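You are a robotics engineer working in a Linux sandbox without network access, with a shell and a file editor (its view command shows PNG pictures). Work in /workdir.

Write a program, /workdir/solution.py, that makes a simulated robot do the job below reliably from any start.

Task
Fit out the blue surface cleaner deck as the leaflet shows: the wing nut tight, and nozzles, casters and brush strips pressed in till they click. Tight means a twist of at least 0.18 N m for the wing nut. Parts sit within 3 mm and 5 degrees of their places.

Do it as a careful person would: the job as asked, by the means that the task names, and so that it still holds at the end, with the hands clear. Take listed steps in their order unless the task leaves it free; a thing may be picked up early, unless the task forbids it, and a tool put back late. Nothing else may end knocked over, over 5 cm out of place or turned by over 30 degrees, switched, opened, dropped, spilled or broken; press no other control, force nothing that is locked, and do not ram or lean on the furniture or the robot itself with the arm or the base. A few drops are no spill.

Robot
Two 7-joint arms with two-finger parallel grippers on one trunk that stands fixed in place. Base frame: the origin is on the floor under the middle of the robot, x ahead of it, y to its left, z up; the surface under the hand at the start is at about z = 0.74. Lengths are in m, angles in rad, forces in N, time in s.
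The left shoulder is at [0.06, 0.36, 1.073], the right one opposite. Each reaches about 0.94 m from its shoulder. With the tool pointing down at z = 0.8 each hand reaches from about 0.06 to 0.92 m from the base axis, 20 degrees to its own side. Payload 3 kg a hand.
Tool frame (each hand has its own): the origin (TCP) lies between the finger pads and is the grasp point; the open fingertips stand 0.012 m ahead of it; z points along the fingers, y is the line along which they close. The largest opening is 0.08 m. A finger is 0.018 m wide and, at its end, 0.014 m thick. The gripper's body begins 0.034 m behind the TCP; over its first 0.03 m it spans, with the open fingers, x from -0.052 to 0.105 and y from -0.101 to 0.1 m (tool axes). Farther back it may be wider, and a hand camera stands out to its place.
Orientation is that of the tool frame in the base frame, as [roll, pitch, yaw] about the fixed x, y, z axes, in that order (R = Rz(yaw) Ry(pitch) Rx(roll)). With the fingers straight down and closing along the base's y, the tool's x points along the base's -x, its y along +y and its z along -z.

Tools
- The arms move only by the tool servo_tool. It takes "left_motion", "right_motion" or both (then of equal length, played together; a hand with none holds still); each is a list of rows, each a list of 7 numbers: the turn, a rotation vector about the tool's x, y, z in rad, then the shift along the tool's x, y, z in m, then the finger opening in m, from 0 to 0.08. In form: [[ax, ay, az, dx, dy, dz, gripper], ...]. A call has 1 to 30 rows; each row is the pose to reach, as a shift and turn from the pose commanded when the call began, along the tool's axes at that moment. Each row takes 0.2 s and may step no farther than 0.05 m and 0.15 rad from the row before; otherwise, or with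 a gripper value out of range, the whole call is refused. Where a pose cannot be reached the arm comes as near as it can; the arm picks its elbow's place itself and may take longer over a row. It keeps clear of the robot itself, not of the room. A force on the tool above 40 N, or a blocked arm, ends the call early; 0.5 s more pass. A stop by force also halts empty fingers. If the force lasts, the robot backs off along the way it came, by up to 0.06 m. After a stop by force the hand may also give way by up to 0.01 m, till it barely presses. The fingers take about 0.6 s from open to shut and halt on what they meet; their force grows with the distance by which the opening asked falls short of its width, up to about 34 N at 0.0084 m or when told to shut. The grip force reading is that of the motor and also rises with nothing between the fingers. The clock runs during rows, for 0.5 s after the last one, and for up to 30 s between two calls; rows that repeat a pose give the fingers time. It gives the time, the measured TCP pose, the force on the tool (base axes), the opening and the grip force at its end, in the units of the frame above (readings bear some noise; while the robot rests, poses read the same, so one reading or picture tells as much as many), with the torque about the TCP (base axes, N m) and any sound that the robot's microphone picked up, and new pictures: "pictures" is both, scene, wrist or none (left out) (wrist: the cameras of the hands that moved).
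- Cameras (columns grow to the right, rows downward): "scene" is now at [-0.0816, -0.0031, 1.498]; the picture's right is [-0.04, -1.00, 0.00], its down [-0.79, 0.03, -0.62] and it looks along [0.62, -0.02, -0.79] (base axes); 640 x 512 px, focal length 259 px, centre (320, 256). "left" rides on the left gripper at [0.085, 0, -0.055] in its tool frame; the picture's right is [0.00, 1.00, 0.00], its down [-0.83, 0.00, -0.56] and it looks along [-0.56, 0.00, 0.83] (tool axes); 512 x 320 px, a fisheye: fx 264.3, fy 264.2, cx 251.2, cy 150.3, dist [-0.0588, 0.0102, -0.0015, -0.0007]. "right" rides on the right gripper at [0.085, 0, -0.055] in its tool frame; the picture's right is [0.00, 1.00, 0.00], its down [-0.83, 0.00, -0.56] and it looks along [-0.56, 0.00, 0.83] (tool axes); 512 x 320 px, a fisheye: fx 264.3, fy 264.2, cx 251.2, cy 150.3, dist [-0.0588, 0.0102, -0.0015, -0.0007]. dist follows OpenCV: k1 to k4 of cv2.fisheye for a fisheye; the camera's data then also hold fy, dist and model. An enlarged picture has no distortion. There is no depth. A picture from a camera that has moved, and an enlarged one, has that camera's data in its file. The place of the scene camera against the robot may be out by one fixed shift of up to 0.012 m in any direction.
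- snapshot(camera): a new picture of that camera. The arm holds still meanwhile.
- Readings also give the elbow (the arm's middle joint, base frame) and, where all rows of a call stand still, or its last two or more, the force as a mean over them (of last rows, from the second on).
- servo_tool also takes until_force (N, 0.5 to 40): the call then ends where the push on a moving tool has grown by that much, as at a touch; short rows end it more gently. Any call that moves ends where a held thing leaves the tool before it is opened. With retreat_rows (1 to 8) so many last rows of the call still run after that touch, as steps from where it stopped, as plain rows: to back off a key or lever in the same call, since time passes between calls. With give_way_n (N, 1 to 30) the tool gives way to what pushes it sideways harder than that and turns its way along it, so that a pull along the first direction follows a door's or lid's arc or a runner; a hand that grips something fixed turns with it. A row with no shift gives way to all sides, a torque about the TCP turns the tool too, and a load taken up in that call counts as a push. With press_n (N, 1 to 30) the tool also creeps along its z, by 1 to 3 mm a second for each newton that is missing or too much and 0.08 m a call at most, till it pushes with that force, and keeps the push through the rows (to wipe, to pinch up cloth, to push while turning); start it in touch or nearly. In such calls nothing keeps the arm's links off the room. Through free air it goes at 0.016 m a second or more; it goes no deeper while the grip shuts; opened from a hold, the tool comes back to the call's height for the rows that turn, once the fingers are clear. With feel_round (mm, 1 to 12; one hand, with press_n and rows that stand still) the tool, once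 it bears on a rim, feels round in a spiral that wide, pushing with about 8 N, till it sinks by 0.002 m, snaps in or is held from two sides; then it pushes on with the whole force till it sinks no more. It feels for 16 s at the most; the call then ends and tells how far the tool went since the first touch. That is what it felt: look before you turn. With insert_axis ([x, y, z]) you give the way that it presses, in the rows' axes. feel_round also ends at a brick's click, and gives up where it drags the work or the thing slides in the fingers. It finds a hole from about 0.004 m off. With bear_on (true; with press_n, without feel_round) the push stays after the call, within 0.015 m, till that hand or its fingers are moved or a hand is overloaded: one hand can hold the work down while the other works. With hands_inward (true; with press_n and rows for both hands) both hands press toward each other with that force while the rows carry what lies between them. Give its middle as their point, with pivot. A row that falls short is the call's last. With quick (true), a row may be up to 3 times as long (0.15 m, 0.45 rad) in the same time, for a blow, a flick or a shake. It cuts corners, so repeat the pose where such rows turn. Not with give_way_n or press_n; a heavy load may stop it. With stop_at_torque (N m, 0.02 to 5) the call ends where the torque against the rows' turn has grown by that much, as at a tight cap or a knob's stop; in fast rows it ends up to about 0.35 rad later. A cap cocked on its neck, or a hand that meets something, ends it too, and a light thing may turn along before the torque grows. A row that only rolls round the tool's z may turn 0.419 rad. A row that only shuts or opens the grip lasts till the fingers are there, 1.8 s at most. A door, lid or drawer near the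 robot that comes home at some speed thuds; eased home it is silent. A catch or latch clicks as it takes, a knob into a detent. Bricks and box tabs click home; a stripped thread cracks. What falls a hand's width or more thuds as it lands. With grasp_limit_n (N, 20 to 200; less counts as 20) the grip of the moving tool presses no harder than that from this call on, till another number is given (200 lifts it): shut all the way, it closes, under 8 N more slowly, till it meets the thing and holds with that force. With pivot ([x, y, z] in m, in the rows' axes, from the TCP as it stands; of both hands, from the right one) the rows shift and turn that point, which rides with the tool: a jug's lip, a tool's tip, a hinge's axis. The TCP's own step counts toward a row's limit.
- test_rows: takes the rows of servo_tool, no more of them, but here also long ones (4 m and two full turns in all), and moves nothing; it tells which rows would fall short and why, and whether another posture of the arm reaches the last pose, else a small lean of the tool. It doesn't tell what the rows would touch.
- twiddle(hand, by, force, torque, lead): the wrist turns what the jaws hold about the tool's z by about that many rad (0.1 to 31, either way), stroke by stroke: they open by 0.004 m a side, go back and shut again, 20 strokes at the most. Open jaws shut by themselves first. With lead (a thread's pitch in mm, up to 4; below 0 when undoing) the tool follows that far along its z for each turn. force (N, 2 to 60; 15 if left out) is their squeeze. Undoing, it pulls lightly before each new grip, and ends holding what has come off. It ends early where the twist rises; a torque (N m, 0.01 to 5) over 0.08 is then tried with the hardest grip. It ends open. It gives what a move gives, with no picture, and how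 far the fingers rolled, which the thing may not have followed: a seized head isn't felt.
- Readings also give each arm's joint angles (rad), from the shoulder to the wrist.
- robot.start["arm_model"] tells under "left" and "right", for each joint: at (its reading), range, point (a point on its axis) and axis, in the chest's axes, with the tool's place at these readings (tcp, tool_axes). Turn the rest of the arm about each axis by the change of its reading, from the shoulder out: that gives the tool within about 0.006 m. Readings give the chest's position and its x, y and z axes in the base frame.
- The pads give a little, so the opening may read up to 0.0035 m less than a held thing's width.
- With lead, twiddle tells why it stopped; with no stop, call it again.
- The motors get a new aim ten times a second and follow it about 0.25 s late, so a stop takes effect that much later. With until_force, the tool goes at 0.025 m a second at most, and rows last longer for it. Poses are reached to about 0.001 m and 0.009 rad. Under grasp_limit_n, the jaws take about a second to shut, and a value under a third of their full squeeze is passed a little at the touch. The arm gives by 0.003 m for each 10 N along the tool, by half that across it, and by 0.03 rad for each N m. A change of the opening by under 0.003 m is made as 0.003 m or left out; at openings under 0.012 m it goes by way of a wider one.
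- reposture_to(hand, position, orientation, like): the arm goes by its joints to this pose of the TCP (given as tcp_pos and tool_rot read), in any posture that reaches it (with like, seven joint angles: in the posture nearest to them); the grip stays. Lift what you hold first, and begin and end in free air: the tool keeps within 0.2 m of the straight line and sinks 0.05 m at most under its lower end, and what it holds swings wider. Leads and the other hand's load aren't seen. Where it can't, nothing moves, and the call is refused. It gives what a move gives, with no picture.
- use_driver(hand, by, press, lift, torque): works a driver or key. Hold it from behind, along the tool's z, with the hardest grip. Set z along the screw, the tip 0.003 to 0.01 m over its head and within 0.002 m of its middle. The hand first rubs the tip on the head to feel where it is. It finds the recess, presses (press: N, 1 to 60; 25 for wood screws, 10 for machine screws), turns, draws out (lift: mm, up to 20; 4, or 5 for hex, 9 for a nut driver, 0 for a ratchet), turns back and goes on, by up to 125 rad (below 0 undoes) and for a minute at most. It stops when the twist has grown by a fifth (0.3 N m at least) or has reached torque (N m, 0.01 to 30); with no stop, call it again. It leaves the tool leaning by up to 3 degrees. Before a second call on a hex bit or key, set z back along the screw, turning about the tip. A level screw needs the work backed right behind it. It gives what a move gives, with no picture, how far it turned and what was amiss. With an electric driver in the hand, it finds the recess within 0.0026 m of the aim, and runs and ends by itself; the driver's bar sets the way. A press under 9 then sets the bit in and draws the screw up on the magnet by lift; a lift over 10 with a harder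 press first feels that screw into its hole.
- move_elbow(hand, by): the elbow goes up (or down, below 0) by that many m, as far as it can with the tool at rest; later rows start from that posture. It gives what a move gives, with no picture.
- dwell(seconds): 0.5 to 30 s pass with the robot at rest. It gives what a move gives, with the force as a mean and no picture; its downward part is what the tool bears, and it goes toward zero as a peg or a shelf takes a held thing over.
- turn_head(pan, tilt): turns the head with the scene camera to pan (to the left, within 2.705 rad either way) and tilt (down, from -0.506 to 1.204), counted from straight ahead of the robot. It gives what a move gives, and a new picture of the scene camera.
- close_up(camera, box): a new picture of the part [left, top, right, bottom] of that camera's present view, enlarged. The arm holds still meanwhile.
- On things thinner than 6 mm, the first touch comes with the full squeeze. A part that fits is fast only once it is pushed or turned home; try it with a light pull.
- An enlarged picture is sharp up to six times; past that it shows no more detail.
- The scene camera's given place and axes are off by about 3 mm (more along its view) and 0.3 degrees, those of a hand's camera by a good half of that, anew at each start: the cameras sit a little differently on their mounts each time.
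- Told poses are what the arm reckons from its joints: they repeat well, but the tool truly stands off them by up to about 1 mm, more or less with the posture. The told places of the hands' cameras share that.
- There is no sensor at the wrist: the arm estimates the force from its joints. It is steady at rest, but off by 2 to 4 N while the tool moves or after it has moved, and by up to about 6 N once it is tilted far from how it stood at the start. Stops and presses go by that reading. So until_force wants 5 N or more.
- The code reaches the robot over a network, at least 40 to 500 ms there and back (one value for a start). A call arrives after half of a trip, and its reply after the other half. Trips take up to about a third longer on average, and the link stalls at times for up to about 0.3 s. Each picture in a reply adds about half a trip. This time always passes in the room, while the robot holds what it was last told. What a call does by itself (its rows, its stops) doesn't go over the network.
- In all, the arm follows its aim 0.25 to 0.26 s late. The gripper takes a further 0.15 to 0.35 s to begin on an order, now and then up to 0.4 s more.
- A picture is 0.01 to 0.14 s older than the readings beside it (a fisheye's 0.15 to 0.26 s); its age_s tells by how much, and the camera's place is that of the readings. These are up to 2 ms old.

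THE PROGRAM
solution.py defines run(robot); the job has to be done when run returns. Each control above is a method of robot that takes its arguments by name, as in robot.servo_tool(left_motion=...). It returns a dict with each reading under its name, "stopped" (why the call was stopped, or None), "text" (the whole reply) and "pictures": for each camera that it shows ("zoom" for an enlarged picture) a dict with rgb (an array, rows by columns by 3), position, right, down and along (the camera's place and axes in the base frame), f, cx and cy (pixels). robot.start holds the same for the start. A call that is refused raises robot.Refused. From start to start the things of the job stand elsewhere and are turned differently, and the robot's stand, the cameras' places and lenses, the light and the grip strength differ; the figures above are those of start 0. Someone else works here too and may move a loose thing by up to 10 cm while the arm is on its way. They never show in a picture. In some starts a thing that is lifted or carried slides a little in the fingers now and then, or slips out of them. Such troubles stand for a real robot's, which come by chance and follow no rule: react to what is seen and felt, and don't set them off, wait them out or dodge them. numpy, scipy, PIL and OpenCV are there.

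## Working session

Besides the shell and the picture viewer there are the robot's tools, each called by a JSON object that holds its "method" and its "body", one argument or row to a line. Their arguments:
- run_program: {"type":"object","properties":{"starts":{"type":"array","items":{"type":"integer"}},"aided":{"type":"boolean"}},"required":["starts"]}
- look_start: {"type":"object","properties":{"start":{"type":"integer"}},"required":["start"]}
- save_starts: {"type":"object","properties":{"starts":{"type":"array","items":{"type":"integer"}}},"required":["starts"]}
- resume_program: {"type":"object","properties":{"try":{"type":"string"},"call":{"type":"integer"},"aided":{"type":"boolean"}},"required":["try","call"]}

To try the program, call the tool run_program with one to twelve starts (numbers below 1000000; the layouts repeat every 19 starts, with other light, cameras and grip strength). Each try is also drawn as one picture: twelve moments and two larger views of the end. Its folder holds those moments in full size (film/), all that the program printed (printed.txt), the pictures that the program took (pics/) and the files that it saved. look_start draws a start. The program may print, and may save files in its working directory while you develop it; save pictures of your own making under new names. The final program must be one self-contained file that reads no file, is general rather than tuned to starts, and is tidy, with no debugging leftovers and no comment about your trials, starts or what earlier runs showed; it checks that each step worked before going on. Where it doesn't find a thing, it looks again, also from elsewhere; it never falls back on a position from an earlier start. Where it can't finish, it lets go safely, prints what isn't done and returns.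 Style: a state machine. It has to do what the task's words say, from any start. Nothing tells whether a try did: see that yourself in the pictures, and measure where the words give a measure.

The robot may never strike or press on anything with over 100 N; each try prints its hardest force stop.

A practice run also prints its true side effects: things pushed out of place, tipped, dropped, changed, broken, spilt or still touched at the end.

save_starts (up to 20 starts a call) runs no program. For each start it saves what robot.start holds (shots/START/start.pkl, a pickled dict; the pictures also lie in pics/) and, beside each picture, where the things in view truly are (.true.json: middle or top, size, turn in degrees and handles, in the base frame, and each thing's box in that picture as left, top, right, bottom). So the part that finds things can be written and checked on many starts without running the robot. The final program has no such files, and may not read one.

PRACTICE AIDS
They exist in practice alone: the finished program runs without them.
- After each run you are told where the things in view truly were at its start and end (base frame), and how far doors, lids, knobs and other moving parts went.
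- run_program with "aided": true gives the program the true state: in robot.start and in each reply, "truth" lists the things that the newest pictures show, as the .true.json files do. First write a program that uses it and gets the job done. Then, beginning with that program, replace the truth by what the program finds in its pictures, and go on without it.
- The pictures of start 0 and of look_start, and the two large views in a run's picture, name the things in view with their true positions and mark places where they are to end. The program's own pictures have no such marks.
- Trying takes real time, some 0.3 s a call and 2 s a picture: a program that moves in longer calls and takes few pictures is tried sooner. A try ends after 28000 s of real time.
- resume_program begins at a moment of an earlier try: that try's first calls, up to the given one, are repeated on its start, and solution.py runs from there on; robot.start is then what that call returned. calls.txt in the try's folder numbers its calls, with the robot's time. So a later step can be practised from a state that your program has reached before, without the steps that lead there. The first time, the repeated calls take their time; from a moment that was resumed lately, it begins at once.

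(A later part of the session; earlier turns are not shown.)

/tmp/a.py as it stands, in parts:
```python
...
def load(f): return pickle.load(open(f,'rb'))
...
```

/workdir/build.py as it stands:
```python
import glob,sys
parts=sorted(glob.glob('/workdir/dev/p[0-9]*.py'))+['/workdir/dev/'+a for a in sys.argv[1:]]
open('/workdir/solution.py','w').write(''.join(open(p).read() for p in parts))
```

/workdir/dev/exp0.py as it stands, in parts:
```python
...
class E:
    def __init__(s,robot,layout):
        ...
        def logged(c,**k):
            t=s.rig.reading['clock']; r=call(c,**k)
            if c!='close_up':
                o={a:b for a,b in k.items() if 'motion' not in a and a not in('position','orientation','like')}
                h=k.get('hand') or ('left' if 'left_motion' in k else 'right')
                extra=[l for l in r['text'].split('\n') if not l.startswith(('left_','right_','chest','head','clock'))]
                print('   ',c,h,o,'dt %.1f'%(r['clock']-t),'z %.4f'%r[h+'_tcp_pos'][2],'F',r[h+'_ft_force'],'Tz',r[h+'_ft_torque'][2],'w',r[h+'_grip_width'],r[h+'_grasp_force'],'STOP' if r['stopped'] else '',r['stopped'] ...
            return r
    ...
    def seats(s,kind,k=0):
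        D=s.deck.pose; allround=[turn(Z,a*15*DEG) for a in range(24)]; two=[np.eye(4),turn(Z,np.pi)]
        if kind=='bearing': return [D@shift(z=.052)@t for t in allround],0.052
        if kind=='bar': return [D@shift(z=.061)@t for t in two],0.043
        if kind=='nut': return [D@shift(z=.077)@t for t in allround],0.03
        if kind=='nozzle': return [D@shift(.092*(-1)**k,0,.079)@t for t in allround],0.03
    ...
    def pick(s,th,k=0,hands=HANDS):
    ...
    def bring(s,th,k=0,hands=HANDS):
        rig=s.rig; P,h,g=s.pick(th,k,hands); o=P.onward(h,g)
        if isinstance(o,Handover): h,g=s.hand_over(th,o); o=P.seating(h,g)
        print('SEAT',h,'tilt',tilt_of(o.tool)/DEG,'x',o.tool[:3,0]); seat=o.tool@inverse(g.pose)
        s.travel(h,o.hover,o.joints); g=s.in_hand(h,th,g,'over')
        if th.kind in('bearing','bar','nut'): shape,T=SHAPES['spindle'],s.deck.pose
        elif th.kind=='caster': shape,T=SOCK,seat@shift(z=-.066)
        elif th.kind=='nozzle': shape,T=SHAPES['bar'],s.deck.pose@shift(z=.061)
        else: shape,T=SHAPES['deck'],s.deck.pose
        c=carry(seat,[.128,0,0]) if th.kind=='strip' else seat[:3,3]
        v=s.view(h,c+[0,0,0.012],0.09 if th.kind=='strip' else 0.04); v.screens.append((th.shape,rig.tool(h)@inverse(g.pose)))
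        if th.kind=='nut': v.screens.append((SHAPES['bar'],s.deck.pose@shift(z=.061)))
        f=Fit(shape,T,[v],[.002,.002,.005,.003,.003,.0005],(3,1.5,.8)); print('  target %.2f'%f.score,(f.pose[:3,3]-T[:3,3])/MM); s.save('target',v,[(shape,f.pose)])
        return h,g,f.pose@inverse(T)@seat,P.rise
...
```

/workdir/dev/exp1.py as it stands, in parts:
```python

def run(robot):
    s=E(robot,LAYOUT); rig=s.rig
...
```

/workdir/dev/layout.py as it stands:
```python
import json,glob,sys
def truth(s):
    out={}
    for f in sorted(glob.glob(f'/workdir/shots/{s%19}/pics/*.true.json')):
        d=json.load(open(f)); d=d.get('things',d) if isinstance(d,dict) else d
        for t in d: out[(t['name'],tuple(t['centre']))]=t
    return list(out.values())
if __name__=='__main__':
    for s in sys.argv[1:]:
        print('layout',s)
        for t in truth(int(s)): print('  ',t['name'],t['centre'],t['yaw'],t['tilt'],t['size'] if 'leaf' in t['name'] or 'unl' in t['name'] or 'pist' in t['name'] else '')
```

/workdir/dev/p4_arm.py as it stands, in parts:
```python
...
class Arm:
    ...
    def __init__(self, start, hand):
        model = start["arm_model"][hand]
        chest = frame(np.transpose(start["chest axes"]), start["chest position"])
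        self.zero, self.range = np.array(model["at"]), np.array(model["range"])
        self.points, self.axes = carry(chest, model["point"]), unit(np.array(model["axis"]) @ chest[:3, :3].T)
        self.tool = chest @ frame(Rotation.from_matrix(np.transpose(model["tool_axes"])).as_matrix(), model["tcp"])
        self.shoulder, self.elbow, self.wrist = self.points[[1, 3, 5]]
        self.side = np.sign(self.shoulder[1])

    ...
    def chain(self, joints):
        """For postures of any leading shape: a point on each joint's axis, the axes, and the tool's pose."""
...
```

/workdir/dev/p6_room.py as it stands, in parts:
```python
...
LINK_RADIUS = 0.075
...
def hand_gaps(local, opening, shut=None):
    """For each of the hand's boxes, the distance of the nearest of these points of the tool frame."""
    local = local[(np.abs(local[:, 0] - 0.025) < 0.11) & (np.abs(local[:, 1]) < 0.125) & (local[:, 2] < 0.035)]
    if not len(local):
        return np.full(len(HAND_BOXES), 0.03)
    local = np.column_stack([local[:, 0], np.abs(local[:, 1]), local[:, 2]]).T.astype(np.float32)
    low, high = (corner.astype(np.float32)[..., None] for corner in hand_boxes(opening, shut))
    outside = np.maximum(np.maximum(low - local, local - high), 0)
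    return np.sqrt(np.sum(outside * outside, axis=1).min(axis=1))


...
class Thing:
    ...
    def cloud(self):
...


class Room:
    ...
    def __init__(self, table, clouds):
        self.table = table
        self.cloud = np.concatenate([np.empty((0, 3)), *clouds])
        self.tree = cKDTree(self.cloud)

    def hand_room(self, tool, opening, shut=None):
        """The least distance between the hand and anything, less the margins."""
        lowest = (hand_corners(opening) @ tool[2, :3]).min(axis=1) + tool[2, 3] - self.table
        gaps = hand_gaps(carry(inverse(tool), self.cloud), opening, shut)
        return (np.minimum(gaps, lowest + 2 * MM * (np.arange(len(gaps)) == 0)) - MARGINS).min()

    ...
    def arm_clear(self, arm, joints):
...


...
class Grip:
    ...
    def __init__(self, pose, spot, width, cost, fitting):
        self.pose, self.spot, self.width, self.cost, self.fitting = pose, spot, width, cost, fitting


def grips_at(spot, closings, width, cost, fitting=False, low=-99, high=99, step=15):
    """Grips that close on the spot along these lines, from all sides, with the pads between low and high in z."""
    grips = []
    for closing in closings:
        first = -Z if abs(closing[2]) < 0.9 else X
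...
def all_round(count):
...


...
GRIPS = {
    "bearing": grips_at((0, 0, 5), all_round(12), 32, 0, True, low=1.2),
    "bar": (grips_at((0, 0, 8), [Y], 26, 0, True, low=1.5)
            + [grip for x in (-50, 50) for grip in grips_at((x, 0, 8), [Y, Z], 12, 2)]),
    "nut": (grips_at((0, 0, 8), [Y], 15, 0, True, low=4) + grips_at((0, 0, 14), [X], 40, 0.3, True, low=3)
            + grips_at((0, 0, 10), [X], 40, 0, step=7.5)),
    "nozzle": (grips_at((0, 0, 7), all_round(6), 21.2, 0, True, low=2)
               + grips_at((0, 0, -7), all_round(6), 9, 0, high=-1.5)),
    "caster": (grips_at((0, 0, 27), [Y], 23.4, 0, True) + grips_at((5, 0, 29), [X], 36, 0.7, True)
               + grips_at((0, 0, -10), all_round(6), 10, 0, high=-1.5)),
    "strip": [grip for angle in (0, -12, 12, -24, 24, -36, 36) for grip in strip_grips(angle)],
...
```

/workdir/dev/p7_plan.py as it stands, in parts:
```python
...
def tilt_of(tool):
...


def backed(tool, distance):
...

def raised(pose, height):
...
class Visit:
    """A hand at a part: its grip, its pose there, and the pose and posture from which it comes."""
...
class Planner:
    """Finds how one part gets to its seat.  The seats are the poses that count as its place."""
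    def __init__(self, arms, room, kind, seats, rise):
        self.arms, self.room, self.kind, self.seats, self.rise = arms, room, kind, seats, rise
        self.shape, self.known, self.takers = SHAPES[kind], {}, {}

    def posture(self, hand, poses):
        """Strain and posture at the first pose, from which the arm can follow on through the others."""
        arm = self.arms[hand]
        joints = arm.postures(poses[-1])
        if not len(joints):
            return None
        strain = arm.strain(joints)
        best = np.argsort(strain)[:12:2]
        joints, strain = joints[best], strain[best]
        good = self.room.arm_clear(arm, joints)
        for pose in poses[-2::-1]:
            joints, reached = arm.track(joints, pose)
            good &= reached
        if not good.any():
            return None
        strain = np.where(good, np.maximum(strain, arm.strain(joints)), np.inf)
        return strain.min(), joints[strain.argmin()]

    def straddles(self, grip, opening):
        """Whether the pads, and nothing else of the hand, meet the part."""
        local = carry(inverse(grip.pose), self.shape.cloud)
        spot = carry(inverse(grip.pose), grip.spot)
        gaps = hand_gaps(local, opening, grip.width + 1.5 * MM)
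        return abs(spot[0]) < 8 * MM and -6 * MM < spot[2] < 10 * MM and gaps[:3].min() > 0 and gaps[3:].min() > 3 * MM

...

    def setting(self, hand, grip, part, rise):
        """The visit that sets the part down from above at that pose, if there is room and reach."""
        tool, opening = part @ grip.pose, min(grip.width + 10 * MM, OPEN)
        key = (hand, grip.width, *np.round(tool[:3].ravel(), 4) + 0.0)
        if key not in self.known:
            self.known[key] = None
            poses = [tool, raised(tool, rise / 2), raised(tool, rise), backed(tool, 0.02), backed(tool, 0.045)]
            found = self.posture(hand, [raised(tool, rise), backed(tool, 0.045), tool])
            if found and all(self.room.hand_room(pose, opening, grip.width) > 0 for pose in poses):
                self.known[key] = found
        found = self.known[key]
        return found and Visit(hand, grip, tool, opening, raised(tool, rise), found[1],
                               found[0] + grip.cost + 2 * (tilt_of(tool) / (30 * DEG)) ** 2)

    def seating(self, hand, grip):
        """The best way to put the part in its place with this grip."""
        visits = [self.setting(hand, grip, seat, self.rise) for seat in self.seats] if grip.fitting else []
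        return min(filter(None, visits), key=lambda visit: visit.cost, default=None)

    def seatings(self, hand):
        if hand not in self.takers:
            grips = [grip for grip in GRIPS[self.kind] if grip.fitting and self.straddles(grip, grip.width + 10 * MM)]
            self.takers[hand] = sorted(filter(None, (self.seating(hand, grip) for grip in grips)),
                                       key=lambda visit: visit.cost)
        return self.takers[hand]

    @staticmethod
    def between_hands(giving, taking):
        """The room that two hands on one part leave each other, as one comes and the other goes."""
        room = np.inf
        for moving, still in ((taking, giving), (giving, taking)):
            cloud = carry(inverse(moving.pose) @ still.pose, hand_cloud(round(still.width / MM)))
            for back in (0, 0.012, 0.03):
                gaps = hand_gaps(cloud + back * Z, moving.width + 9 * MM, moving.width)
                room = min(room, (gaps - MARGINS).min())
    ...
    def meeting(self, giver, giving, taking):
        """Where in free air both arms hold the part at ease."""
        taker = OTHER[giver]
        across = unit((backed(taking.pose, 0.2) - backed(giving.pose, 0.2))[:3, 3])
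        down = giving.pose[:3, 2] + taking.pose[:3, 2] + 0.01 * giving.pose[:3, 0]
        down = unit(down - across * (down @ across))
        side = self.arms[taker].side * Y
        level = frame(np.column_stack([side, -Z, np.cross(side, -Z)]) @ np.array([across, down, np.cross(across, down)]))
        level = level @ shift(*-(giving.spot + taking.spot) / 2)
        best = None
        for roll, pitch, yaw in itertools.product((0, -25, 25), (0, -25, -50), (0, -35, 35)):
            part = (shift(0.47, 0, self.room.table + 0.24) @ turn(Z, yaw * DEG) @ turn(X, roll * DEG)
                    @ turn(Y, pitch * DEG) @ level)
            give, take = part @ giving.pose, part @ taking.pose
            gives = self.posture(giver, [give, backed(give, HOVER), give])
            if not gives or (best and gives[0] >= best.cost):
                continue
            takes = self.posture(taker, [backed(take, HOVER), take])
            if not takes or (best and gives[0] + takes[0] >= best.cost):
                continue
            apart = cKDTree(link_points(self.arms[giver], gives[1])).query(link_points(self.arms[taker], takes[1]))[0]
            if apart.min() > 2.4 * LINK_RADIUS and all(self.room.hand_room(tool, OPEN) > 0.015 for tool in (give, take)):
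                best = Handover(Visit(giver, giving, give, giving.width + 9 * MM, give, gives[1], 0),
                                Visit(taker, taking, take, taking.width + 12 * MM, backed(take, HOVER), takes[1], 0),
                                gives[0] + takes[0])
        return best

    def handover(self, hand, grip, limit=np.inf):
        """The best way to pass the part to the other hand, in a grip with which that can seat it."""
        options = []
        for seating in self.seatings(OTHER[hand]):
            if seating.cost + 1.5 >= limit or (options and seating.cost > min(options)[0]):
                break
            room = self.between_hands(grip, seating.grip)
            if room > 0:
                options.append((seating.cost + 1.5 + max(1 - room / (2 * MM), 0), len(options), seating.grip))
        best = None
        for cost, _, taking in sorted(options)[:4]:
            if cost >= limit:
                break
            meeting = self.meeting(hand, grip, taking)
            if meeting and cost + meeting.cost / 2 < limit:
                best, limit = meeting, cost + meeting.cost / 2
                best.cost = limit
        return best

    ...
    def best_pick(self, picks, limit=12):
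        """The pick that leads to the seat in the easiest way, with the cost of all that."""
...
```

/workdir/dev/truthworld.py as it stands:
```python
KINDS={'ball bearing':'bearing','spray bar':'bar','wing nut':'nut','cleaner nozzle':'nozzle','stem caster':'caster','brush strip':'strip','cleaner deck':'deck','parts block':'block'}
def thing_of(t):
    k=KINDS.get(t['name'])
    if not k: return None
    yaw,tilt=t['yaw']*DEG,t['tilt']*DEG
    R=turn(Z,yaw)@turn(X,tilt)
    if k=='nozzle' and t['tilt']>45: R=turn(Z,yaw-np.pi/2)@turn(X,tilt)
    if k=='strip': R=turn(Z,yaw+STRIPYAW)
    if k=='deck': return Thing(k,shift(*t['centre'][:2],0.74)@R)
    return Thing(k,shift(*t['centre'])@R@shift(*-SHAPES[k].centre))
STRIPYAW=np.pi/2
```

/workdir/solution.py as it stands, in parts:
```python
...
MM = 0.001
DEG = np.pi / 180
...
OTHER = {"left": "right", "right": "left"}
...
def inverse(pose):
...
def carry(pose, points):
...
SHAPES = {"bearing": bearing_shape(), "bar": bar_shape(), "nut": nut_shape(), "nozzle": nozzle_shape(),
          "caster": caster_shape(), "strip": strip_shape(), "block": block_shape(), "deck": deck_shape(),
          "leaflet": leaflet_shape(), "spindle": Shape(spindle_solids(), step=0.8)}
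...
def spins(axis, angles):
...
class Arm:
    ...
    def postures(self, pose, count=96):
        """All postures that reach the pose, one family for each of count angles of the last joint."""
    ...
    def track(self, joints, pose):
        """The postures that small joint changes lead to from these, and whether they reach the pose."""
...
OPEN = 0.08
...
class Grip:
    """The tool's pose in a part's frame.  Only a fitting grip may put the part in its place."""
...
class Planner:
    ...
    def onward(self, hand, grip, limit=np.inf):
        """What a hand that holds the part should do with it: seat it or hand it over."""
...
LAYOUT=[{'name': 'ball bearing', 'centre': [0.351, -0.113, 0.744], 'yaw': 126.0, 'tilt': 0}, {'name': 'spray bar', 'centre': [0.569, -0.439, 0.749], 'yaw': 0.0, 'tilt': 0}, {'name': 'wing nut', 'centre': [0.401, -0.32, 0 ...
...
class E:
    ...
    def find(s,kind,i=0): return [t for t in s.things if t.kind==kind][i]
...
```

```bash
cd /workdir; python - <<'E'
s=open('dev/p6_room.py').read()
s=s.replace('''            + grips_at((0, 0, 10), [X], 40, 0, step=7.5)),''','''            + grips_at((0, 0, 10), [X], 40, 0, step=7.5) + grips_at((0, 0, 7), [Z], 15, 1.5)),''')
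s=s.replace('''               + grips_at((0, 0, -7), all_round(6), 9, 0, high=-1.5)),''','''               + grips_at((0, 0, -7), all_round(6), 9, 0, high=-1.5) + grips_at((0, 0, 0.7), [Z], 27.5, 1.5)),''')
s=s.replace('''               + grips_at((0, 0, -10), all_round(6), 10, 0, high=-1.5)),''','''               + grips_at((0, 0, -10), all_round(6), 10, 0, high=-1.5) + grips_at((2, 0, 14.5), [Z], 65, 2)
               + [grip for angle in (-45, -22, 22) for grip in grips_at((5, 0, 29), [spins(Y, angle * DEG) @ X], 36, 1.5)]),''')
open('dev/p6_room.py','w').write(s)
s=open('dev/p7_plan.py').read()
a=s.index('    def posture(self'); b=s.index('    def straddles')
s=s[:a]+'''    def easiest(self, hand, pose):
        """A few of the least strained postures at the pose, and their strains."""
        key = (hand, *np.round(pose[:3].ravel(), 4) + 0.0)
        if key not in self.postures:
            joints = self.arms[hand].postures(pose)
            strain = self.arms[hand].strain(joints)
            best = np.argsort(strain)[:12:2]
            self.postures[key] = joints[best], strain[best]
        return self.postures[key]

    def least_strain(self, hand, pose):
        return self.easiest(hand, pose)[1].min(initial=np.inf)

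    def posture(self, hand, poses):
        """Strain and posture at the first pose, from which the arm can follow on through the others."""
        arm = self.arms[hand]
        joints, strain = self.easiest(hand, poses[-1])
        if not len(joints):
            return None
        good = self.room.arm_clear(arm, joints)
        for pose in poses[-2::-1]:
            joints, reached = arm.track(joints, pose)
            good &= reached
        if not good.any():
            return None
        strain = np.where(good, np.maximum(strain, arm.strain(joints)), np.inf)
        return strain.min(), joints[strain.argmin()]

'''+s[b:]
a=s.index('    def setting(self'); b=s.index('    @staticmethod')
s=s[:a]+'''    def setting(self, hand, grip, part, rise):
        """The visit that sets the part down from above at that pose, if there is room and reach."""
        tool, opening = part @ grip.pose, min(grip.width + 10 * MM, OPEN)
        key = (hand, grip.width, *np.round(tool[:3].ravel(), 4) + 0.0)
        if key not in self.settings:
            poses = [tool, raised(tool, rise / 2), raised(tool, rise), backed(tool, 0.02), backed(tool, 0.045)]
            clear = all(self.room.hand_room(pose, opening, grip.width) > 0 for pose in poses)
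            self.settings[key] = clear and self.posture(hand, [raised(tool, rise), backed(tool, 0.045), tool])
        found = self.settings[key]
        return found and Visit(hand, grip, tool, opening, raised(tool, rise), found[1], found[0] + grip.awkwardness)

    def seating(self, hand, grip):
        """The best way to put the part in its place with this grip."""
        if not grip.fitting:
            return None
        strains = [self.least_strain(hand, seat @ grip.pose) for seat in self.seats]
        visits = (self.setting(hand, grip, self.seats[k], self.rise) for k in np.argsort(strains) if strains[k] < np.inf)
        return next(filter(None, visits), None)

'''+s[b:]
a=s.index('        options = []\n'); b=s.index('        best = None\n        for cost, _, taking')
s=s[:a]+'''        options = []
        for taking in self.fitting:
            if taking.awkwardness + 1.5 >= limit or (options and taking.awkwardness + 1.5 > min(options)[0]):
                break
            seating = self.seating(OTHER[hand], taking)
            room = self.between_hands(grip, taking) if seating and seating.cost + 1.5 < limit else 0
            if room > 0:
                options.append((seating.cost + 1.5 + max(1 - room / (2 * MM), 0), len(options), taking))
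'''+s[b:]
s=s.replace('''        self.shape, self.known, self.takers = SHAPES[kind], {}, {}
''','''        self.shape, self.postures, self.settings = SHAPES[kind], {}, {}
        fitting = [grip for grip in GRIPS[kind] if grip.fitting and self.straddles(grip, grip.width + 10 * MM)]
        self.fitting = sorted(fitting, key=lambda grip: grip.awkwardness)
''')
s=s.replace("            if apart.min() > 2.4 * LINK_RADIUS and all(self.room.hand_room(tool, OPEN) > 0.015 for tool in (give, take)):\n","            if apart.min() > 2.4 * LINK_RADIUS and min(self.room.hand_room(tool, OPEN) for tool in (give, take)) > 0.015:\n")
s=s.replace('''                                gives[0] + takes[0])
        return best''','''                                gives[0] + takes[0])
                if best.cost < 0.6:
                    break
        return best''')
open('dev/p7_plan.py','w').write(s)
s=open('dev/p6_room.py').read()
s=s.replace('''self.fitting = pose, spot, width, cost, fitting
''','''self.fitting = pose, spot, width, cost, fitting

    @property
    def awkwardness(self):
        """What speaks against fitting the part with this grip."""
        return self.cost + 2 * (tilt_of(self.pose) / (30 * DEG)) ** 2
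''')
s=s.replace('''        for corner in hand_boxes''','''        for corner in hand_boxes''')
s=s.replace('''        self.tree = cKDTree(self.cloud)
''','''        self.tree, self.columns = cKDTree(self.cloud), self.cloud.T.astype(np.float32)
''')
s=s.replace('''        gaps = hand_gaps(carry(inverse(tool), self.cloud), opening, shut)
''','''        back = inverse(tool).astype(np.float32)
        gaps = hand_gaps((back[:3, :3] @ self.columns + back[:3, 3:]).T, opening, shut)
''')
open('dev/p6_room.py','w').write(s)
E
cat > dev/feas.py <<'E'
import sys
exec(open('/workdir/solution.py').read())
sys.path.insert(0,'/workdir/dev')
from layout import truth
for lay in map(int,sys.argv[1:]):
    class R: start=pickle.load(open(f'/workdir/shots/{lay}/start.pkl','rb'))
    s=E(R,truth(lay)); s.things.pop(); out=[]; t=time.time(); cnt={}
    for th in s.things:
        if th.kind in GRIPS:
            k=cnt[th.kind]=cnt.get(th.kind,-1)+1
            P=Planner(s.rig.arms,s.room(th),th.kind,*s.seats(th.kind,k))
            picks=P.picks(th.pose); pick,c=P.best_pick(picks)
            out.append(th.kind[:3]+':'+('%.1f'%c+pick.hand[0] if pick else 'reloc' if picks else 'NONE'))
    print(lay,' '.join(out),'t %.0f'%(time.time()-t),flush=True)
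E
python build.py truthworld.py lay0.py exp0.py exp1.py; export OMP_NUM_THREADS=1 OPENBLAS_NUM_THREADS=1; (python dev/feas.py 0 1 2 3 4 5 6 7 8 9 > /tmp/f1 &  python dev/feas.py 10 11 12 13 14 15 16 17 18 > /tmp/f2; wait); cat /tmp/f1 /tmp/f2
```

```text
0 bea:2.8l bar:0.0r nut:reloc noz:1.9r noz:2.2l cas:reloc cas:3.0r cas:NONE cas:2.1r str:9.8l str:0.0l str:0.0l str:0.0l t 12
1 bea:0.7l bar:0.0r nut:reloc noz:2.5r noz:2.4l cas:2.1r cas:1.8r cas:10.6l cas:2.8r str:0.9l str:6.4r str:0.3l str:0.3l t 14
2 bea:0.9r bar:0.0r nut:2.0r noz:NONE noz:1.7r cas:10.9r cas:1.8r cas:2.3r cas:2.2r str:NONE str:0.0l str:0.0l str:0.3l t 10
3 bea:0.0r bar:0.0r nut:2.6r noz:2.4r noz:reloc cas:NONE cas:2.6r cas:2.1r cas:2.0r str:NONE str:0.1r str:0.0l str:0.1l t 11
4 bea:0.0r bar:reloc nut:2.3r noz:2.7r noz:1.9r cas:reloc cas:3.2r cas:1.8r cas:NONE str:NONE str:8.2l str:0.0l str:0.1l t 11
5 bea:0.4r bar:0.0r nut:reloc noz:2.2r noz:1.7r cas:3.0r cas:1.9r cas:1.8r cas:10.8r str:NONE str:0.0l str:0.0l str:0.0l t 12
6 bea:0.0r bar:0.0r nut:reloc noz:2.4r noz:2.3r cas:7.8r cas:1.9r cas:10.3r cas:NONE str:NONE str:3.1l str:0.0l str:0.0l t 12
7 bea:0.0r bar:0.7r nut:reloc noz:2.5r noz:2.3l cas:2.3r cas:NONE cas:reloc cas:1.9r str:9.7r str:0.2l str:0.4r str:0.6l t 13
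8 bea:NONE bar:0.1r nut:NONE noz:2.7r noz:2.8r cas:6.8r cas:2.6r cas:10.5r cas:2.0r str:NONE str:0.8l str:0.0l str:0.0l t 11
9 bea:0.9l bar:0.0r nut:2.6l noz:2.3l noz:1.8r cas:2.6r cas:NONE cas:3.3r cas:3.6l str:NONE str:0.0l str:0.0l str:0.2l t 12
10 bea:2.7r bar:0.0r nut:reloc noz:2.3r noz:2.1r cas:10.6r cas:2.9r cas:1.9r cas:NONE str:9.1r str:0.5l str:0.0l str:0.0l t 12
11 bea:0.4r bar:0.3r nut:2.5l noz:reloc noz:2.4l cas:3.5r cas:1.8r cas:10.7r cas:2.1r str:0.3l str:8.2l str:0.0l str:0.2l t 13
12 bea:NONE bar:0.1r nut:6.3l noz:reloc noz:1.8r cas:2.5l cas:2.1r cas:3.4r cas:4.6l str:NONE str:0.0l str:0.0l str:0.0l t 11
13 bea:0.0r bar:0.0r nut:reloc noz:NONE noz:2.6l cas:2.7r cas:10.2r cas:1.9r cas:2.0r str:NONE str:0.0l str:0.0l str:0.0l t 10
14 bea:0.2l bar:0.0r nut:6.0r noz:reloc noz:2.3l cas:2.2l cas:1.8r cas:reloc cas:2.5r str:9.1r str:0.2l str:0.3l str:0.4l t 13
15 bea:2.7r bar:0.1r nut:2.3r noz:2.1r noz:reloc cas:11.6r cas:1.8r cas:2.1r cas:2.2r str:NONE str:0.0l str:0.0l str:0.0l t 12
16 bar:reloc nut:6.6r noz:1.8r noz:reloc cas:0.1r cas:2.5r cas:reloc cas:2.9r str:NONE str:0.8l str:0.0l str:0.0l t 11
17 bea:NONE bar:0.0r nut:2.6l noz:2.7r noz:NONE cas:reloc cas:10.3r cas:11.1l cas:1.9r str:NONE str:0.1l str:0.2r str:0.0l t 12
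18 bea:2.8r bar:0.0r nut:reloc noz:2.7l noz:2.2l cas:2.1r cas:0.4l cas:2.9r cas:2.1r str:NONE str:0.3r str:0.0l str:0.3l t 12
```

```bash
cd /workdir; python - <<'E'
import sys; sys.path.insert(0,'/workdir/dev')
from layout import truth
L=[{k:t[k] for k in('name','centre','yaw','tilt')} for t in truth(3)]
open('/workdir/dev/lay0.py','w').write('LAYOUT=%r\n'%L)
E
python dev/layout.py 3; python build.py truthworld.py lay0.py exp0.py exp1.py
```

```text
layout 3
   ball bearing [0.733, -0.293, 0.744] -24.0 0 
   spray bar [0.58, -0.495, 0.749] 0.0 0 
   wing nut [0.453, -0.435, 0.747] 105.0 90 
   cleaner nozzle [0.475, -0.378, 0.75] -148.0 90 
   cleaner nozzle [0.502, -0.449, 0.75] 41.0 90 
   stem caster [0.456, -0.296, 0.753] -1.0 92 
   stem caster [0.411, -0.316, 0.753] 157.0 92 
   stem caster [0.381, -0.425, 0.753] -135.0 92 
   stem caster [0.495, -0.558, 0.753] 154.0 92 
   brush strip [0.557, 0.061, 0.758] -4.0 0 
   brush strip [0.544, 0.131, 0.758] 1.0 0 
   brush strip [0.59, 0.203, 0.758] 6.0 0 
   brush strip [0.483, 0.307, 0.758] -163.0 0 
   parts block [0.595, -0.375, 0.751] -90.0 0 
   cleaner deck [0.565, -0.12, 0.79] -90.0 0 
   new piston [0.53, 0.415, 0.772] -90.0 0 [0.017, 0.017, 0.064]
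```

{"method": "run_program", "body": {
  "starts": [3]
}}

```text
start 3: the program crashed; ended at 15 s after 13 calls; force stops 0; side effects: sc bearing is still touched; picture: runs/011_start3/film.png
truly, at the start (base frame, m): ball bearing middle [0.733, -0.293, 0.744], turned -24.0 degrees; spray bar middle [0.58, -0.495, 0.749], turned 0.0 degrees; wing nut middle [0.453, -0.435, 0.747], turned 105.0 degrees; cleaner nozzle middle [0.475, -0.378, 0.75], turned -148.0 degrees; cleaner nozzle middle [0.502, -0.449, 0.75], turned 41.0 degrees; stem caster middle [0.456, -0.296, 0.753], turned -1.0 degrees; stem caster middle [0.411, -0.316, 0.753], turned 157.0 degrees; stem caster middle [0.381, -0.425, 0.753], turned -135.0 degrees; stem caster middle [0.495, -0.558, 0.753], turned 154.0 degrees; brush strip middle [0.557, 0.061, 0.758], turned -4.0 degrees; brush strip middle [0.544, 0.131, 0.758], turned 1.0 degrees; brush strip middle [0.59, 0.203, 0.758], turned 6.0 degrees; brush strip middle [0.483, 0.307, 0.758], turned -163.0 degrees; parts block middle [0.595, -0.375, 0.751], turned -90.0 degrees; cleaner deck middle [0.565, -0.12, 0.79], turned -90.0 degrees; new piston middle [0.53, 0.415, 0.772], turned -90.0 degrees
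truly, at the end (base frame, m): ball bearing middle [0.734, -0.293, 0.805], turned -24.0 degrees; spray bar middle [0.58, -0.495, 0.749], turned 0.0 degrees; wing nut middle [0.453, -0.435, 0.747], turned 105.0 degrees; cleaner nozzle middle [0.475, -0.378, 0.75], turned -148.0 degrees; cleaner nozzle middle [0.502, -0.449, 0.75], turned 41.0 degrees; stem caster middle [0.456, -0.296, 0.753], turned -1.0 degrees; stem caster middle [0.411, -0.316, 0.753], turned 157.0 degrees; stem caster middle [0.381, -0.425, 0.753], turned -135.0 degrees; stem caster middle [0.495, -0.558, 0.753], turned 154.0 degrees; brush strip middle [0.557, 0.061, 0.758], turned -4.0 degrees; brush strip middle [0.544, 0.131, 0.758], turned 1.0 degrees; brush strip middle [0.59, 0.203, 0.758], turned 6.0 degrees; brush strip middle [0.483, 0.307, 0.758], turned -163.0 degrees; parts block middle [0.595, -0.375, 0.751], turned -90.0 degrees; leaflet middle [0.878, -0.098, 0.873], turned -87.0 degrees; cleaner deck middle [0.565, -0.12, 0.79], turned -90.0 degrees
right cal 0.921910640010734 [-1.7279 -3.5721 -0.6192]
left cal 0.9802763987655977 [ 1.0695  1.0045 -0.8693]
    reposture_to left {'hand': 'left'} dt 3.4 z 1.0801 F [-0.3, 0.0, 0.7] Tz 0.04 w 0.0801 0.2   []
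      dq max 0.89 got-like [ 0.0014 -0.0006 -0.0007 -0.001  -0.0025  0.0015  0.0032] err (np.float64(0.0005099019513592549), np.float64(0.0030113145959938872))
PICK bearing 1 cost 8.225453024192009e-05 t 0.8347861766815186 0.03886604309082031
   right tilt 0.0 spot [0.    0.    0.005] x [-0.9877  0.1564  0.    ] open 0.048
    reposture_to right {'hand': 'right'} dt 3.3 z 0.9697 F [-2.5, 2.6, 0.9] Tz -0.05 w 0.0801 0.1   []
      dq max 0.87 got-like [ 0.0011  0.0025 -0.0007 -0.0063 -0.0024  0.007   0.0005] err (np.float64(0.0004690415759822913), np.float64(0.004912665215011812))
    servo_tool right {} dt 1.6 z 0.8132 F [1.1, 0.2, -0.9] Tz 0.0 w 0.0801 0.0   ["right joints allow a turn about the tool's z of: [2.269, -4.363]"]
      hover q-like [-0.0016  0.0004  0.0016 -0.0007  0.0034 -0.0035 -0.004 ]
  fit score 0.92 [ 0.1248 -0.0868  1.0517] [-0.0498 -0.2557  0.0678]
    servo_tool right {} dt 1.9 z 0.7734 F [-1.0, 1.6, 0.4] Tz -0.05 w 0.048 0.0   ["right joints allow a turn about the tool's z of: [2.269, -4.363]"]
    servo_tool right {'until_force': 10} dt 1.7 z 0.7525 F [-0.9, 1.5, 1.2] Tz 0.11 w 0.048 0.1   ["right joints allow a turn about the tool's z of: [2.269, -4.363]"]
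      at [-0.0472 -0.2159  0.4003]
    servo_tool right {} dt 1.2 z 0.7525 F [-0.3, 1.8, -0.3] Tz 0.1 w 0.0304 34.1   ["right joints allow a turn about the tool's z of: [2.269, -4.363]"]
    servo_tool right {} dt 1.7 z 0.8128 F [0.6, 1.0, -0.2] Tz 0.04 w 0.0304 34.2   ["right joints allow a turn about the tool's z of: [2.269, -4.363]"]
  in hand held score 0.81 shift [ 0.4705 -0.4616 -0.9953] rot [-0.0465  0.6662  0.1112]
Traceback (most recent call last):
  File "solution.py", line 1181, in run
    th=s.find(kind); h,g,seat,rise=s.bring(th)
                                   ~~~~~~~^^^^
  File "solution.py", line 1156, in bring
    print('SEAT',h,'tilt',tilt_of(o.tool)/DEG,'x',o.tool[:3,0]); seat=o.tool@inverse(g.pose)
                                  ^^^^^^
AttributeError: 'NoneType' object has no attribute 'tool'
```

```bash
cd /workdir; python - <<'E'
s=open('dev/p7_plan.py').read()
s=s.replace("clear = all(self.room.hand_room(pose, opening, grip.width) > 0 for pose in poses)","clear = all(self.room.hand_room(pose, opening, grip.width) > -self.slack for pose in poses)")
s=s.replace("self.shape, self.postures, self.settings = SHAPES[kind], {}, {}","self.shape, self.postures, self.settings, self.slack = SHAPES[kind], {}, {}, 0")
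s=s.replace("            if room > 0:\n                options.append","            if room > -self.slack:\n                options.append").replace("seating.cost + 1.5 < limit else 0","seating.cost + 1.5 < limit else -1")
open('dev/p7_plan.py','w').write(s)
s=open('dev/exp0.py').read()
s=s.replace("P,h,g=s.pick(th,k,hands); o=","P,h,g=s.pick(th,k,hands); P.slack=0.002; o=")
s=s.replace("if not l.startswith(('left_','right_',","if not l.startswith(('left','right',")
open('dev/exp0.py','w').write(s)
E
python build.py truthworld.py lay0.py exp0.py exp1.py
```

```text
(no output)
```

{"method": "run_program", "body": {
  "starts": [3]
}}

```text
start 3: the program crashed; ended at 16 s after 13 calls; force stops 0; side effects: sc bearing is still touched; picture: runs/012_start3/film.png
truly, at the start (base frame, m): ball bearing middle [0.733, -0.293, 0.744], turned -24.0 degrees; spray bar middle [0.58, -0.495, 0.749], turned 0.0 degrees; wing nut middle [0.453, -0.435, 0.747], turned 105.0 degrees; cleaner nozzle middle [0.475, -0.378, 0.75], turned -148.0 degrees; cleaner nozzle middle [0.502, -0.449, 0.75], turned 41.0 degrees; stem caster middle [0.456, -0.296, 0.753], turned -1.0 degrees; stem caster middle [0.411, -0.316, 0.753], turned 157.0 degrees; stem caster middle [0.381, -0.425, 0.753], turned -135.0 degrees; stem caster middle [0.495, -0.558, 0.753], turned 154.0 degrees; brush strip middle [0.557, 0.061, 0.758], turned -4.0 degrees; brush strip middle [0.544, 0.131, 0.758], turned 1.0 degrees; brush strip middle [0.59, 0.203, 0.758], turned 6.0 degrees; brush strip middle [0.483, 0.307, 0.758], turned -163.0 degrees; parts block middle [0.595, -0.375, 0.751], turned -90.0 degrees; cleaner deck middle [0.565, -0.12, 0.79], turned -90.0 degrees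; new piston middle [0.53, 0.415, 0.772], turned -90.0 degrees
truly, at the end (base frame, m): ball bearing middle [0.734, -0.293, 0.805], turned -24.0 degrees; spray bar middle [0.58, -0.495, 0.749], turned 0.0 degrees; wing nut middle [0.453, -0.435, 0.747], turned 105.0 degrees; cleaner nozzle middle [0.475, -0.378, 0.75], turned -148.0 degrees; cleaner nozzle middle [0.502, -0.449, 0.75], turned 41.0 degrees; stem caster middle [0.456, -0.296, 0.753], turned -1.0 degrees; stem caster middle [0.411, -0.316, 0.753], turned 157.0 degrees; stem caster middle [0.381, -0.425, 0.753], turned -135.0 degrees; stem caster middle [0.495, -0.558, 0.753], turned 154.0 degrees; brush strip middle [0.557, 0.061, 0.758], turned -4.0 degrees; brush strip middle [0.544, 0.131, 0.758], turned 1.0 degrees; brush strip middle [0.59, 0.203, 0.758], turned 6.0 degrees; brush strip middle [0.483, 0.307, 0.758], turned -163.0 degrees; parts block middle [0.595, -0.375, 0.751], turned -90.0 degrees; leaflet middle [0.878, -0.098, 0.873], turned -87.0 degrees; cleaner deck middle [0.565, -0.12, 0.79], turned -90.0 degrees
right cal 0.921910640010734 [-1.7276 -3.5719 -0.6193]
left cal 0.9802763987655977 [ 1.0738  1.0034 -0.8666]
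    reposture_to left {'hand': 'left'} dt 4.0 z 1.0795 F [-0.8, 0.6, 0.7] Tz -0.05 w 0.0801 0.0   []
      dq max 0.89 got-like [-0.0016  0.0024  0.0033 -0.001   0.0025  0.0005 -0.0008] err (np.float64(0.0010677078252032527), np.float64(0.0016439210808049255))
PICK bearing 1 cost 8.225453024192009e-05 t 0.9822227954864502 0.041536808013916016
   right tilt 0.0 spot [0.    0.    0.005] x [-0.9877  0.1564  0.    ] open 0.048
    reposture_to right {'hand': 'right'} dt 3.2 z 0.9699 F [-0.3, 2.0, 1.0] Tz 0.02 w 0.0801 0.1   []
      dq max 0.87 got-like [ 0.0011  0.0045 -0.0007 -0.0063 -0.0004  0.005  -0.0045] err (np.float64(0.0010049875621120999), np.float64(0.004062772917865962))
    servo_tool right {} dt 1.7 z 0.8126 F [-0.4, 0.7, -1.3] Tz -0.04 w 0.0801 0.1   []
      hover q-like [ 0.0024 -0.0026 -0.0034  0.0063  0.0004 -0.0055  0.004 ]
  fit score 0.92 [ 0.0039 -0.2904  0.955 ] [-0.0246 -0.2394  0.0121]
    servo_tool right {} dt 1.7 z 0.7735 F [-0.6, 2.3, -0.3] Tz -0.06 w 0.048 0.1   []
    servo_tool right {'until_force': 10} dt 1.6 z 0.7525 F [-0.7, 1.4, -0.3] Tz 0.07 w 0.048 0.0   []
      at [ 0.3305 -0.2682  0.3986]
    servo_tool right {} dt 1.8 z 0.7524 F [-0.7, 0.8, -0.1] Tz 0.05 w 0.0304 33.8   []
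    servo_tool right {} dt 1.6 z 0.8127 F [-2.2, 1.7, -0.3] Tz -0.11 w 0.0304 34.2   []
  in hand held score 0.85 shift [ 0.3516 -0.3926 -0.872 ] rot [-0.1015  0.5679  0.0336]
Traceback (most recent call last):
  File "solution.py", line 1181, in run
    th=s.find(kind); h,g,seat,rise=s.bring(th)
                                   ~~~~~~~^^^^
  File "solution.py", line 1156, in bring
    print('SEAT',h,'tilt',tilt_of(o.tool)/DEG,'x',o.tool[:3,0]); seat=o.tool@inverse(g.pose)
                                  ^^^^^^
AttributeError: 'NoneType' object has no attribute 'tool'
```

```bash
cd /workdir; cat > /tmp/t.py <<'E'
exec(open('/workdir/solution.py').read())
class R: start=pickle.load(open('/workdir/shots/3/start.pkl','rb'))
s=E(R,LAYOUT)
th=s.find('bearing')
P=Planner(s.rig.arms,s.room(th),th.kind,*s.seats(th.kind,0)); P.slack=.002
d=pickle.load(open('/workdir/runs/012_start3/02_held.pkl','rb'))
g=Grip(inverse(d['items'][0])@d['tool']['right'],np.zeros(3),.032,0,True)
print(g.pose)
for seat in P.seats[:3]:
    T=seat@g.pose
    print(P.least_strain('right',T),P.room.hand_room(T,.042,.032),hand_gaps(carry(inverse(T),P.room.cloud),.042,.032))
print(P.onward('right',g))
pk=P.picks(th.pose); print([(p.grip.fitting,p.cost) for p in pk])
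E
python /tmp/t.py
```

```text
[[-0.9667 -0.2558  0.0107 -0.0001]
 [-0.2558  0.9667  0.0014  0.0001]
 [-0.0107 -0.0014 -0.9999  0.0111]
 [ 0.      0.      0.      1.    ]]
0.03556860350048669 -0.0009000000000000001 [0.     0.0103 0.0105 0.0081 0.0441 0.0253 0.0364 0.0421 0.0497 0.0811 0.0811]
0.000468993568781142 -0.0009000000000000001 [0.     0.0092 0.0095 0.0081 0.0441 0.0254 0.0365 0.0421 0.0499 0.0811 0.0811]
8.553493467413488e-05 -0.0009000000000000001 [0.     0.0086 0.0089 0.0081 0.0441 0.0256 0.0364 0.0421 0.0497 0.0811 0.0811]
None
[(np.True_, np.float64(7.537778743906348e-05))]
```

```bash
cd /workdir; cat >> /tmp/t.py <<'E'
T=P.seats[1]@g.pose
print([P.room.hand_room(p,.042,.032) for p in [T, raised(T, .026), raised(T, .052), backed(T, 0.02), backed(T, 0.045)]])
print(P.posture('right',[raised(T,.052),backed(T,.045),T]),P.setting('right',g,P.seats[1],.052))
E
python /tmp/t.py | tail -2; grep -n "slack" dev/p7_plan.py
```

```text
[np.float64(-0.0009000000000000001), np.float64(0.008423791600763798), np.float64(0.019025130531191824), np.float64(0.008319465777277947), np.float64(0.014906680545210839)]
None None
38:        self.shape, self.postures, self.settings, self.slack = SHAPES[kind], {}, {}, 0
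109:            clear = all(self.room.hand_room(pose, opening, grip.width) > -self.slack for pose in poses)
172:            if room > -self.slack:
```

```bash
cd /workdir; cat >> /tmp/t.py <<'E'
J,S=P.easiest('right',T); A=P.arms['right']; print(J,S,P.room.arm_clear(A,J)); print(A.track(J,backed(T,.045))); print(A.chain(J)[2][0],T)
E
python /tmp/t.py | tail -28
```

```text
 [-0.0107 -0.0014 -0.9999  0.0111]
 [ 0.      0.      0.      1.    ]]
0.03556860350048669 -0.0009000000000000001 [0.     0.0103 0.0105 0.0081 0.0441 0.0253 0.0364 0.0421 0.0497 0.0811 0.0811]
0.000468993568781142 -0.0009000000000000001 [0.     0.0092 0.0095 0.0081 0.0441 0.0254 0.0365 0.0421 0.0499 0.0811 0.0811]
8.553493467413488e-05 -0.0009000000000000001 [0.     0.0086 0.0089 0.0081 0.0441 0.0256 0.0364 0.0421 0.0497 0.0811 0.0811]
None
[(np.True_, np.float64(7.537778743906348e-05))]
[np.float64(-0.0009000000000000001), np.float64(0.008423791600763798), np.float64(0.019025130531191824), np.float64(0.008319465777277947), np.float64(0.014906680545210839)]
None None
[[ 0.5071  0.4905 -0.0582  2.1742  0.0362  0.4787  1.4743]
 [ 0.6883  0.5037 -0.2265  2.1702  0.2097  0.4888  1.3538]
 [ 0.7779  0.5166 -0.3104  2.1662  0.2973  0.4995  1.2936]
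 [ 0.3243  0.4931  0.1116  2.1725 -0.137   0.4829  1.5949]
 [ 0.2327  0.5006  0.197   2.1695 -0.2241  0.4904  1.6551]
 [ 0.1411  0.5124  0.283   2.1652 -0.3118  0.5018  1.7154]] [0.0005 0.0095 0.0185 0.0587 0.1359 0.2451] [False False False False False False]
(array([[ 0.5144,  0.3871, -0.0665,  2.1885,  0.0267,  0.5677,  1.481 ],
       [ 0.7177,  0.4007, -0.2637,  2.1859,  0.1682,  0.5749,  1.383 ],
       [ 0.8178,  0.4141, -0.3612,  2.1832,  0.2414,  0.5828,  1.3326],
       [ 0.3092,  0.3899,  0.1326,  2.1873, -0.1131,  0.5709,  1.5779],
       [ 0.2067,  0.3976,  0.2322,  2.1854, -0.1841,  0.5764,  1.627 ],
       [ 0.1048,  0.4098,  0.3316,  2.1824, -0.257 ,  0.585 ,  1.6771]]), array([ True,  True,  True,  True,  True,  True]))
[[-0.4973  0.8676  0.0041  0.5651]
 [ 0.8675  0.4973 -0.01   -0.1199]
 [-0.0107 -0.0014 -0.9999  0.8031]
 [ 0.      0.      0.      1.    ]] [[-0.4973  0.8676  0.0041  0.5651]
 [ 0.8675  0.4973 -0.01   -0.1199]
 [-0.0107 -0.0014 -0.9999  0.8031]
 [ 0.      0.      0.      1.    ]]
```

```bash
cd /workdir; python - <<'E'
s=open('dev/p4_arm.py').read()
s=s.replace("        self.side = np.sign","        self.points[6] += self.axes[6] * ((self.wrist - self.points[6]) @ self.axes[6])\n        self.side = np.sign")
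open('dev/p4_arm.py','w').write(s)
E
python build.py truthworld.py lay0.py exp0.py exp1.py; python /tmp/t.py | grep -c Visit
```

```text
2
```

{"method": "run_program", "body": {
  "starts": [3]
}}

```text
start 3: the program ran to its end; ended at 104 s after 71 calls; force stops 0; side effects: sc nut is still touched; picture: runs/013_start3/film.png
truly, at the start (base frame, m): ball bearing middle [0.733, -0.293, 0.744], turned -24.0 degrees; spray bar middle [0.58, -0.495, 0.749], turned 0.0 degrees; wing nut middle [0.453, -0.435, 0.747], turned 105.0 degrees; cleaner nozzle middle [0.475, -0.378, 0.75], turned -148.0 degrees; cleaner nozzle middle [0.502, -0.449, 0.75], turned 41.0 degrees; stem caster middle [0.456, -0.296, 0.753], turned -1.0 degrees; stem caster middle [0.411, -0.316, 0.753], turned 157.0 degrees; stem caster middle [0.381, -0.425, 0.753], turned -135.0 degrees; stem caster middle [0.495, -0.558, 0.753], turned 154.0 degrees; brush strip middle [0.557, 0.061, 0.758], turned -4.0 degrees; brush strip middle [0.544, 0.131, 0.758], turned 1.0 degrees; brush strip middle [0.59, 0.203, 0.758], turned 6.0 degrees; brush strip middle [0.483, 0.307, 0.758], turned -163.0 degrees; parts block middle [0.595, -0.375, 0.751], turned -90.0 degrees; cleaner deck middle [0.565, -0.12, 0.79], turned -90.0 degrees; new piston middle [0.53, 0.415, 0.772], turned -90.0 degrees
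truly, at the end (base frame, m): ball bearing middle [0.565, -0.12, 0.796], turned 61.0 degrees; spray bar middle [0.565, -0.12, 0.81], turned 90.0 degrees; wing nut middle [0.565, -0.12, 0.833], turned -136.0 degrees; cleaner nozzle middle [0.475, -0.378, 0.75], turned -148.0 degrees; cleaner nozzle middle [0.502, -0.449, 0.75], turned 41.0 degrees; stem caster middle [0.456, -0.296, 0.753], turned -1.0 degrees; stem caster middle [0.411, -0.316, 0.753], turned 157.0 degrees; stem caster middle [0.381, -0.425, 0.753], turned -135.0 degrees; stem caster middle [0.495, -0.558, 0.753], turned 154.0 degrees; brush strip middle [0.557, 0.061, 0.758], turned -4.0 degrees; brush strip middle [0.544, 0.131, 0.758], turned 1.0 degrees; brush strip middle [0.59, 0.203, 0.758], turned 6.0 degrees; brush strip middle [0.483, 0.307, 0.758], turned -163.0 degrees; cleaner deck middle [0.565, -0.12, 0.79], turned -90.0 degrees; parts block middle [0.595, -0.375, 0.751], turned -90.0 degrees; leaflet middle [0.878, -0.098, 0.873], turned -87.0 degrees
0.2506]
    servo_tool left {} dt 1.6 z 1.0133 F [-1.1, 0.7, 0.2] Tz 0.04 w 0.0273 0.0   []
    servo_tool left {'until_force': 10} dt 2.1 z 0.9867 F [0.1, 1.3, -0.1] Tz 0.0 w 0.0273 0.1   []
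      at [ 0.3794 -0.0513  0.4541]
    servo_tool left {} dt 1.2 z 0.9867 F [-0.5, 1.4, 0.0] Tz 0.06 w 0.0139 33.9   []
   giver force [-1.   2.7 -0.3]
    servo_tool right {} dt 1.1 z 0.9848 F [-1.0, 2.7, 0.1] Tz 0.07 w 0.0495 0.1   []
    servo_tool right {} dt 2.0 z 0.9964 F [-0.3, 2.4, -1.3] Tz 0.06 w 0.0495 0.0   []
  in hand taken score 0.80 shift [ 0.3595  0.0088 -0.3656] rot [0.0574 0.9721 0.1632]
    reposture_to right {'hand': 'right'} dt 3.9 z 1.0799 F [-2.4, 1.0, -0.7] Tz 0.02 w 0.0495 0.0   []
      dq max 2.09 got-like [-0.0049  0.0003  0.0034  0.0002  0.0046  0.0001 -0.0008] err (np.float64(0.00024494897427829084), np.float64(0.004054377807435291))
SEAT left tilt 0.9737512193786609 x [ 0.705  0.709 -0.017]
    reposture_to left {'hand': 'left'} dt 3.2 z 0.9697 F [-1.8, 0.5, -0.1] Tz -0.14 w 0.0139 34.3   []
      dq max 1.69 got-like [-0.0014 -0.0014  0.0007  0.0018 -0.0017 -0.0034  0.0015] err (np.float64(0.00045051580330891843), np.float64(0.0029007950796844043))
    servo_tool left {} dt 1.4 z 0.8627 F [-0.4, -1.5, -1.8] Tz -0.02 w 0.0139 34.3   []
      hover q-like [-0.0061  0.0027  0.0076 -0.0001 -0.0066  0.0018  0.0053]
  in hand over score 0.79 shift [-0.7242 -0.0733  0.5586] rot [-0.2764  0.2527 -0.1787]
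  target 0.85 [ 0.0092 -0.56    0.4838]
    servo_tool left {} dt 1.9 z 0.8503 F [-0.8, -1.6, 0.2] Tz 0.12 w 0.0139 34.4   []
   part over seat [-0.319   0.5757 16.4298] [ 0.0567  0.2474 -0.1833]
    servo_tool left {'until_force': 8} dt 1.4 z 0.8407 F [0.6, -1.7, 0.7] Tz 0.16 w 0.0139 33.8 STOP stopped in row 2 (left hand): the force on the tool changed by as much as was asked; the commanded pose now lies on the row's line, as far along as the tool got ["stopped in row 2 (left hand): the force on the tool changed by as much as was asked; the commanded pose now lies on the row's line, as far along as the tool got"]
   part over seat [-0.4652 -0.0725  6.8325] [ 0.0563  0.0182 -0.1829]
grip array([[-0.9998,  0.0004,  0.0214, -0.0005],
       [ 0.0003,  1.    , -0.0038,  0.0001],
       [-0.0214, -0.0038, -0.9998,  0.0164],
       [ 0.    ,  0.    ,  0.    ,  1.    ]]) array([[-0.707 ,  0.7072, -0.0009,  0.5649],
       [-0.7072, -0.707 ,  0.0008, -0.1205],
       [-0.0001,  0.0012,  1.    ,  0.8175],
       [ 0.    ,  0.    ,  0.    ,  1.    ]])
```

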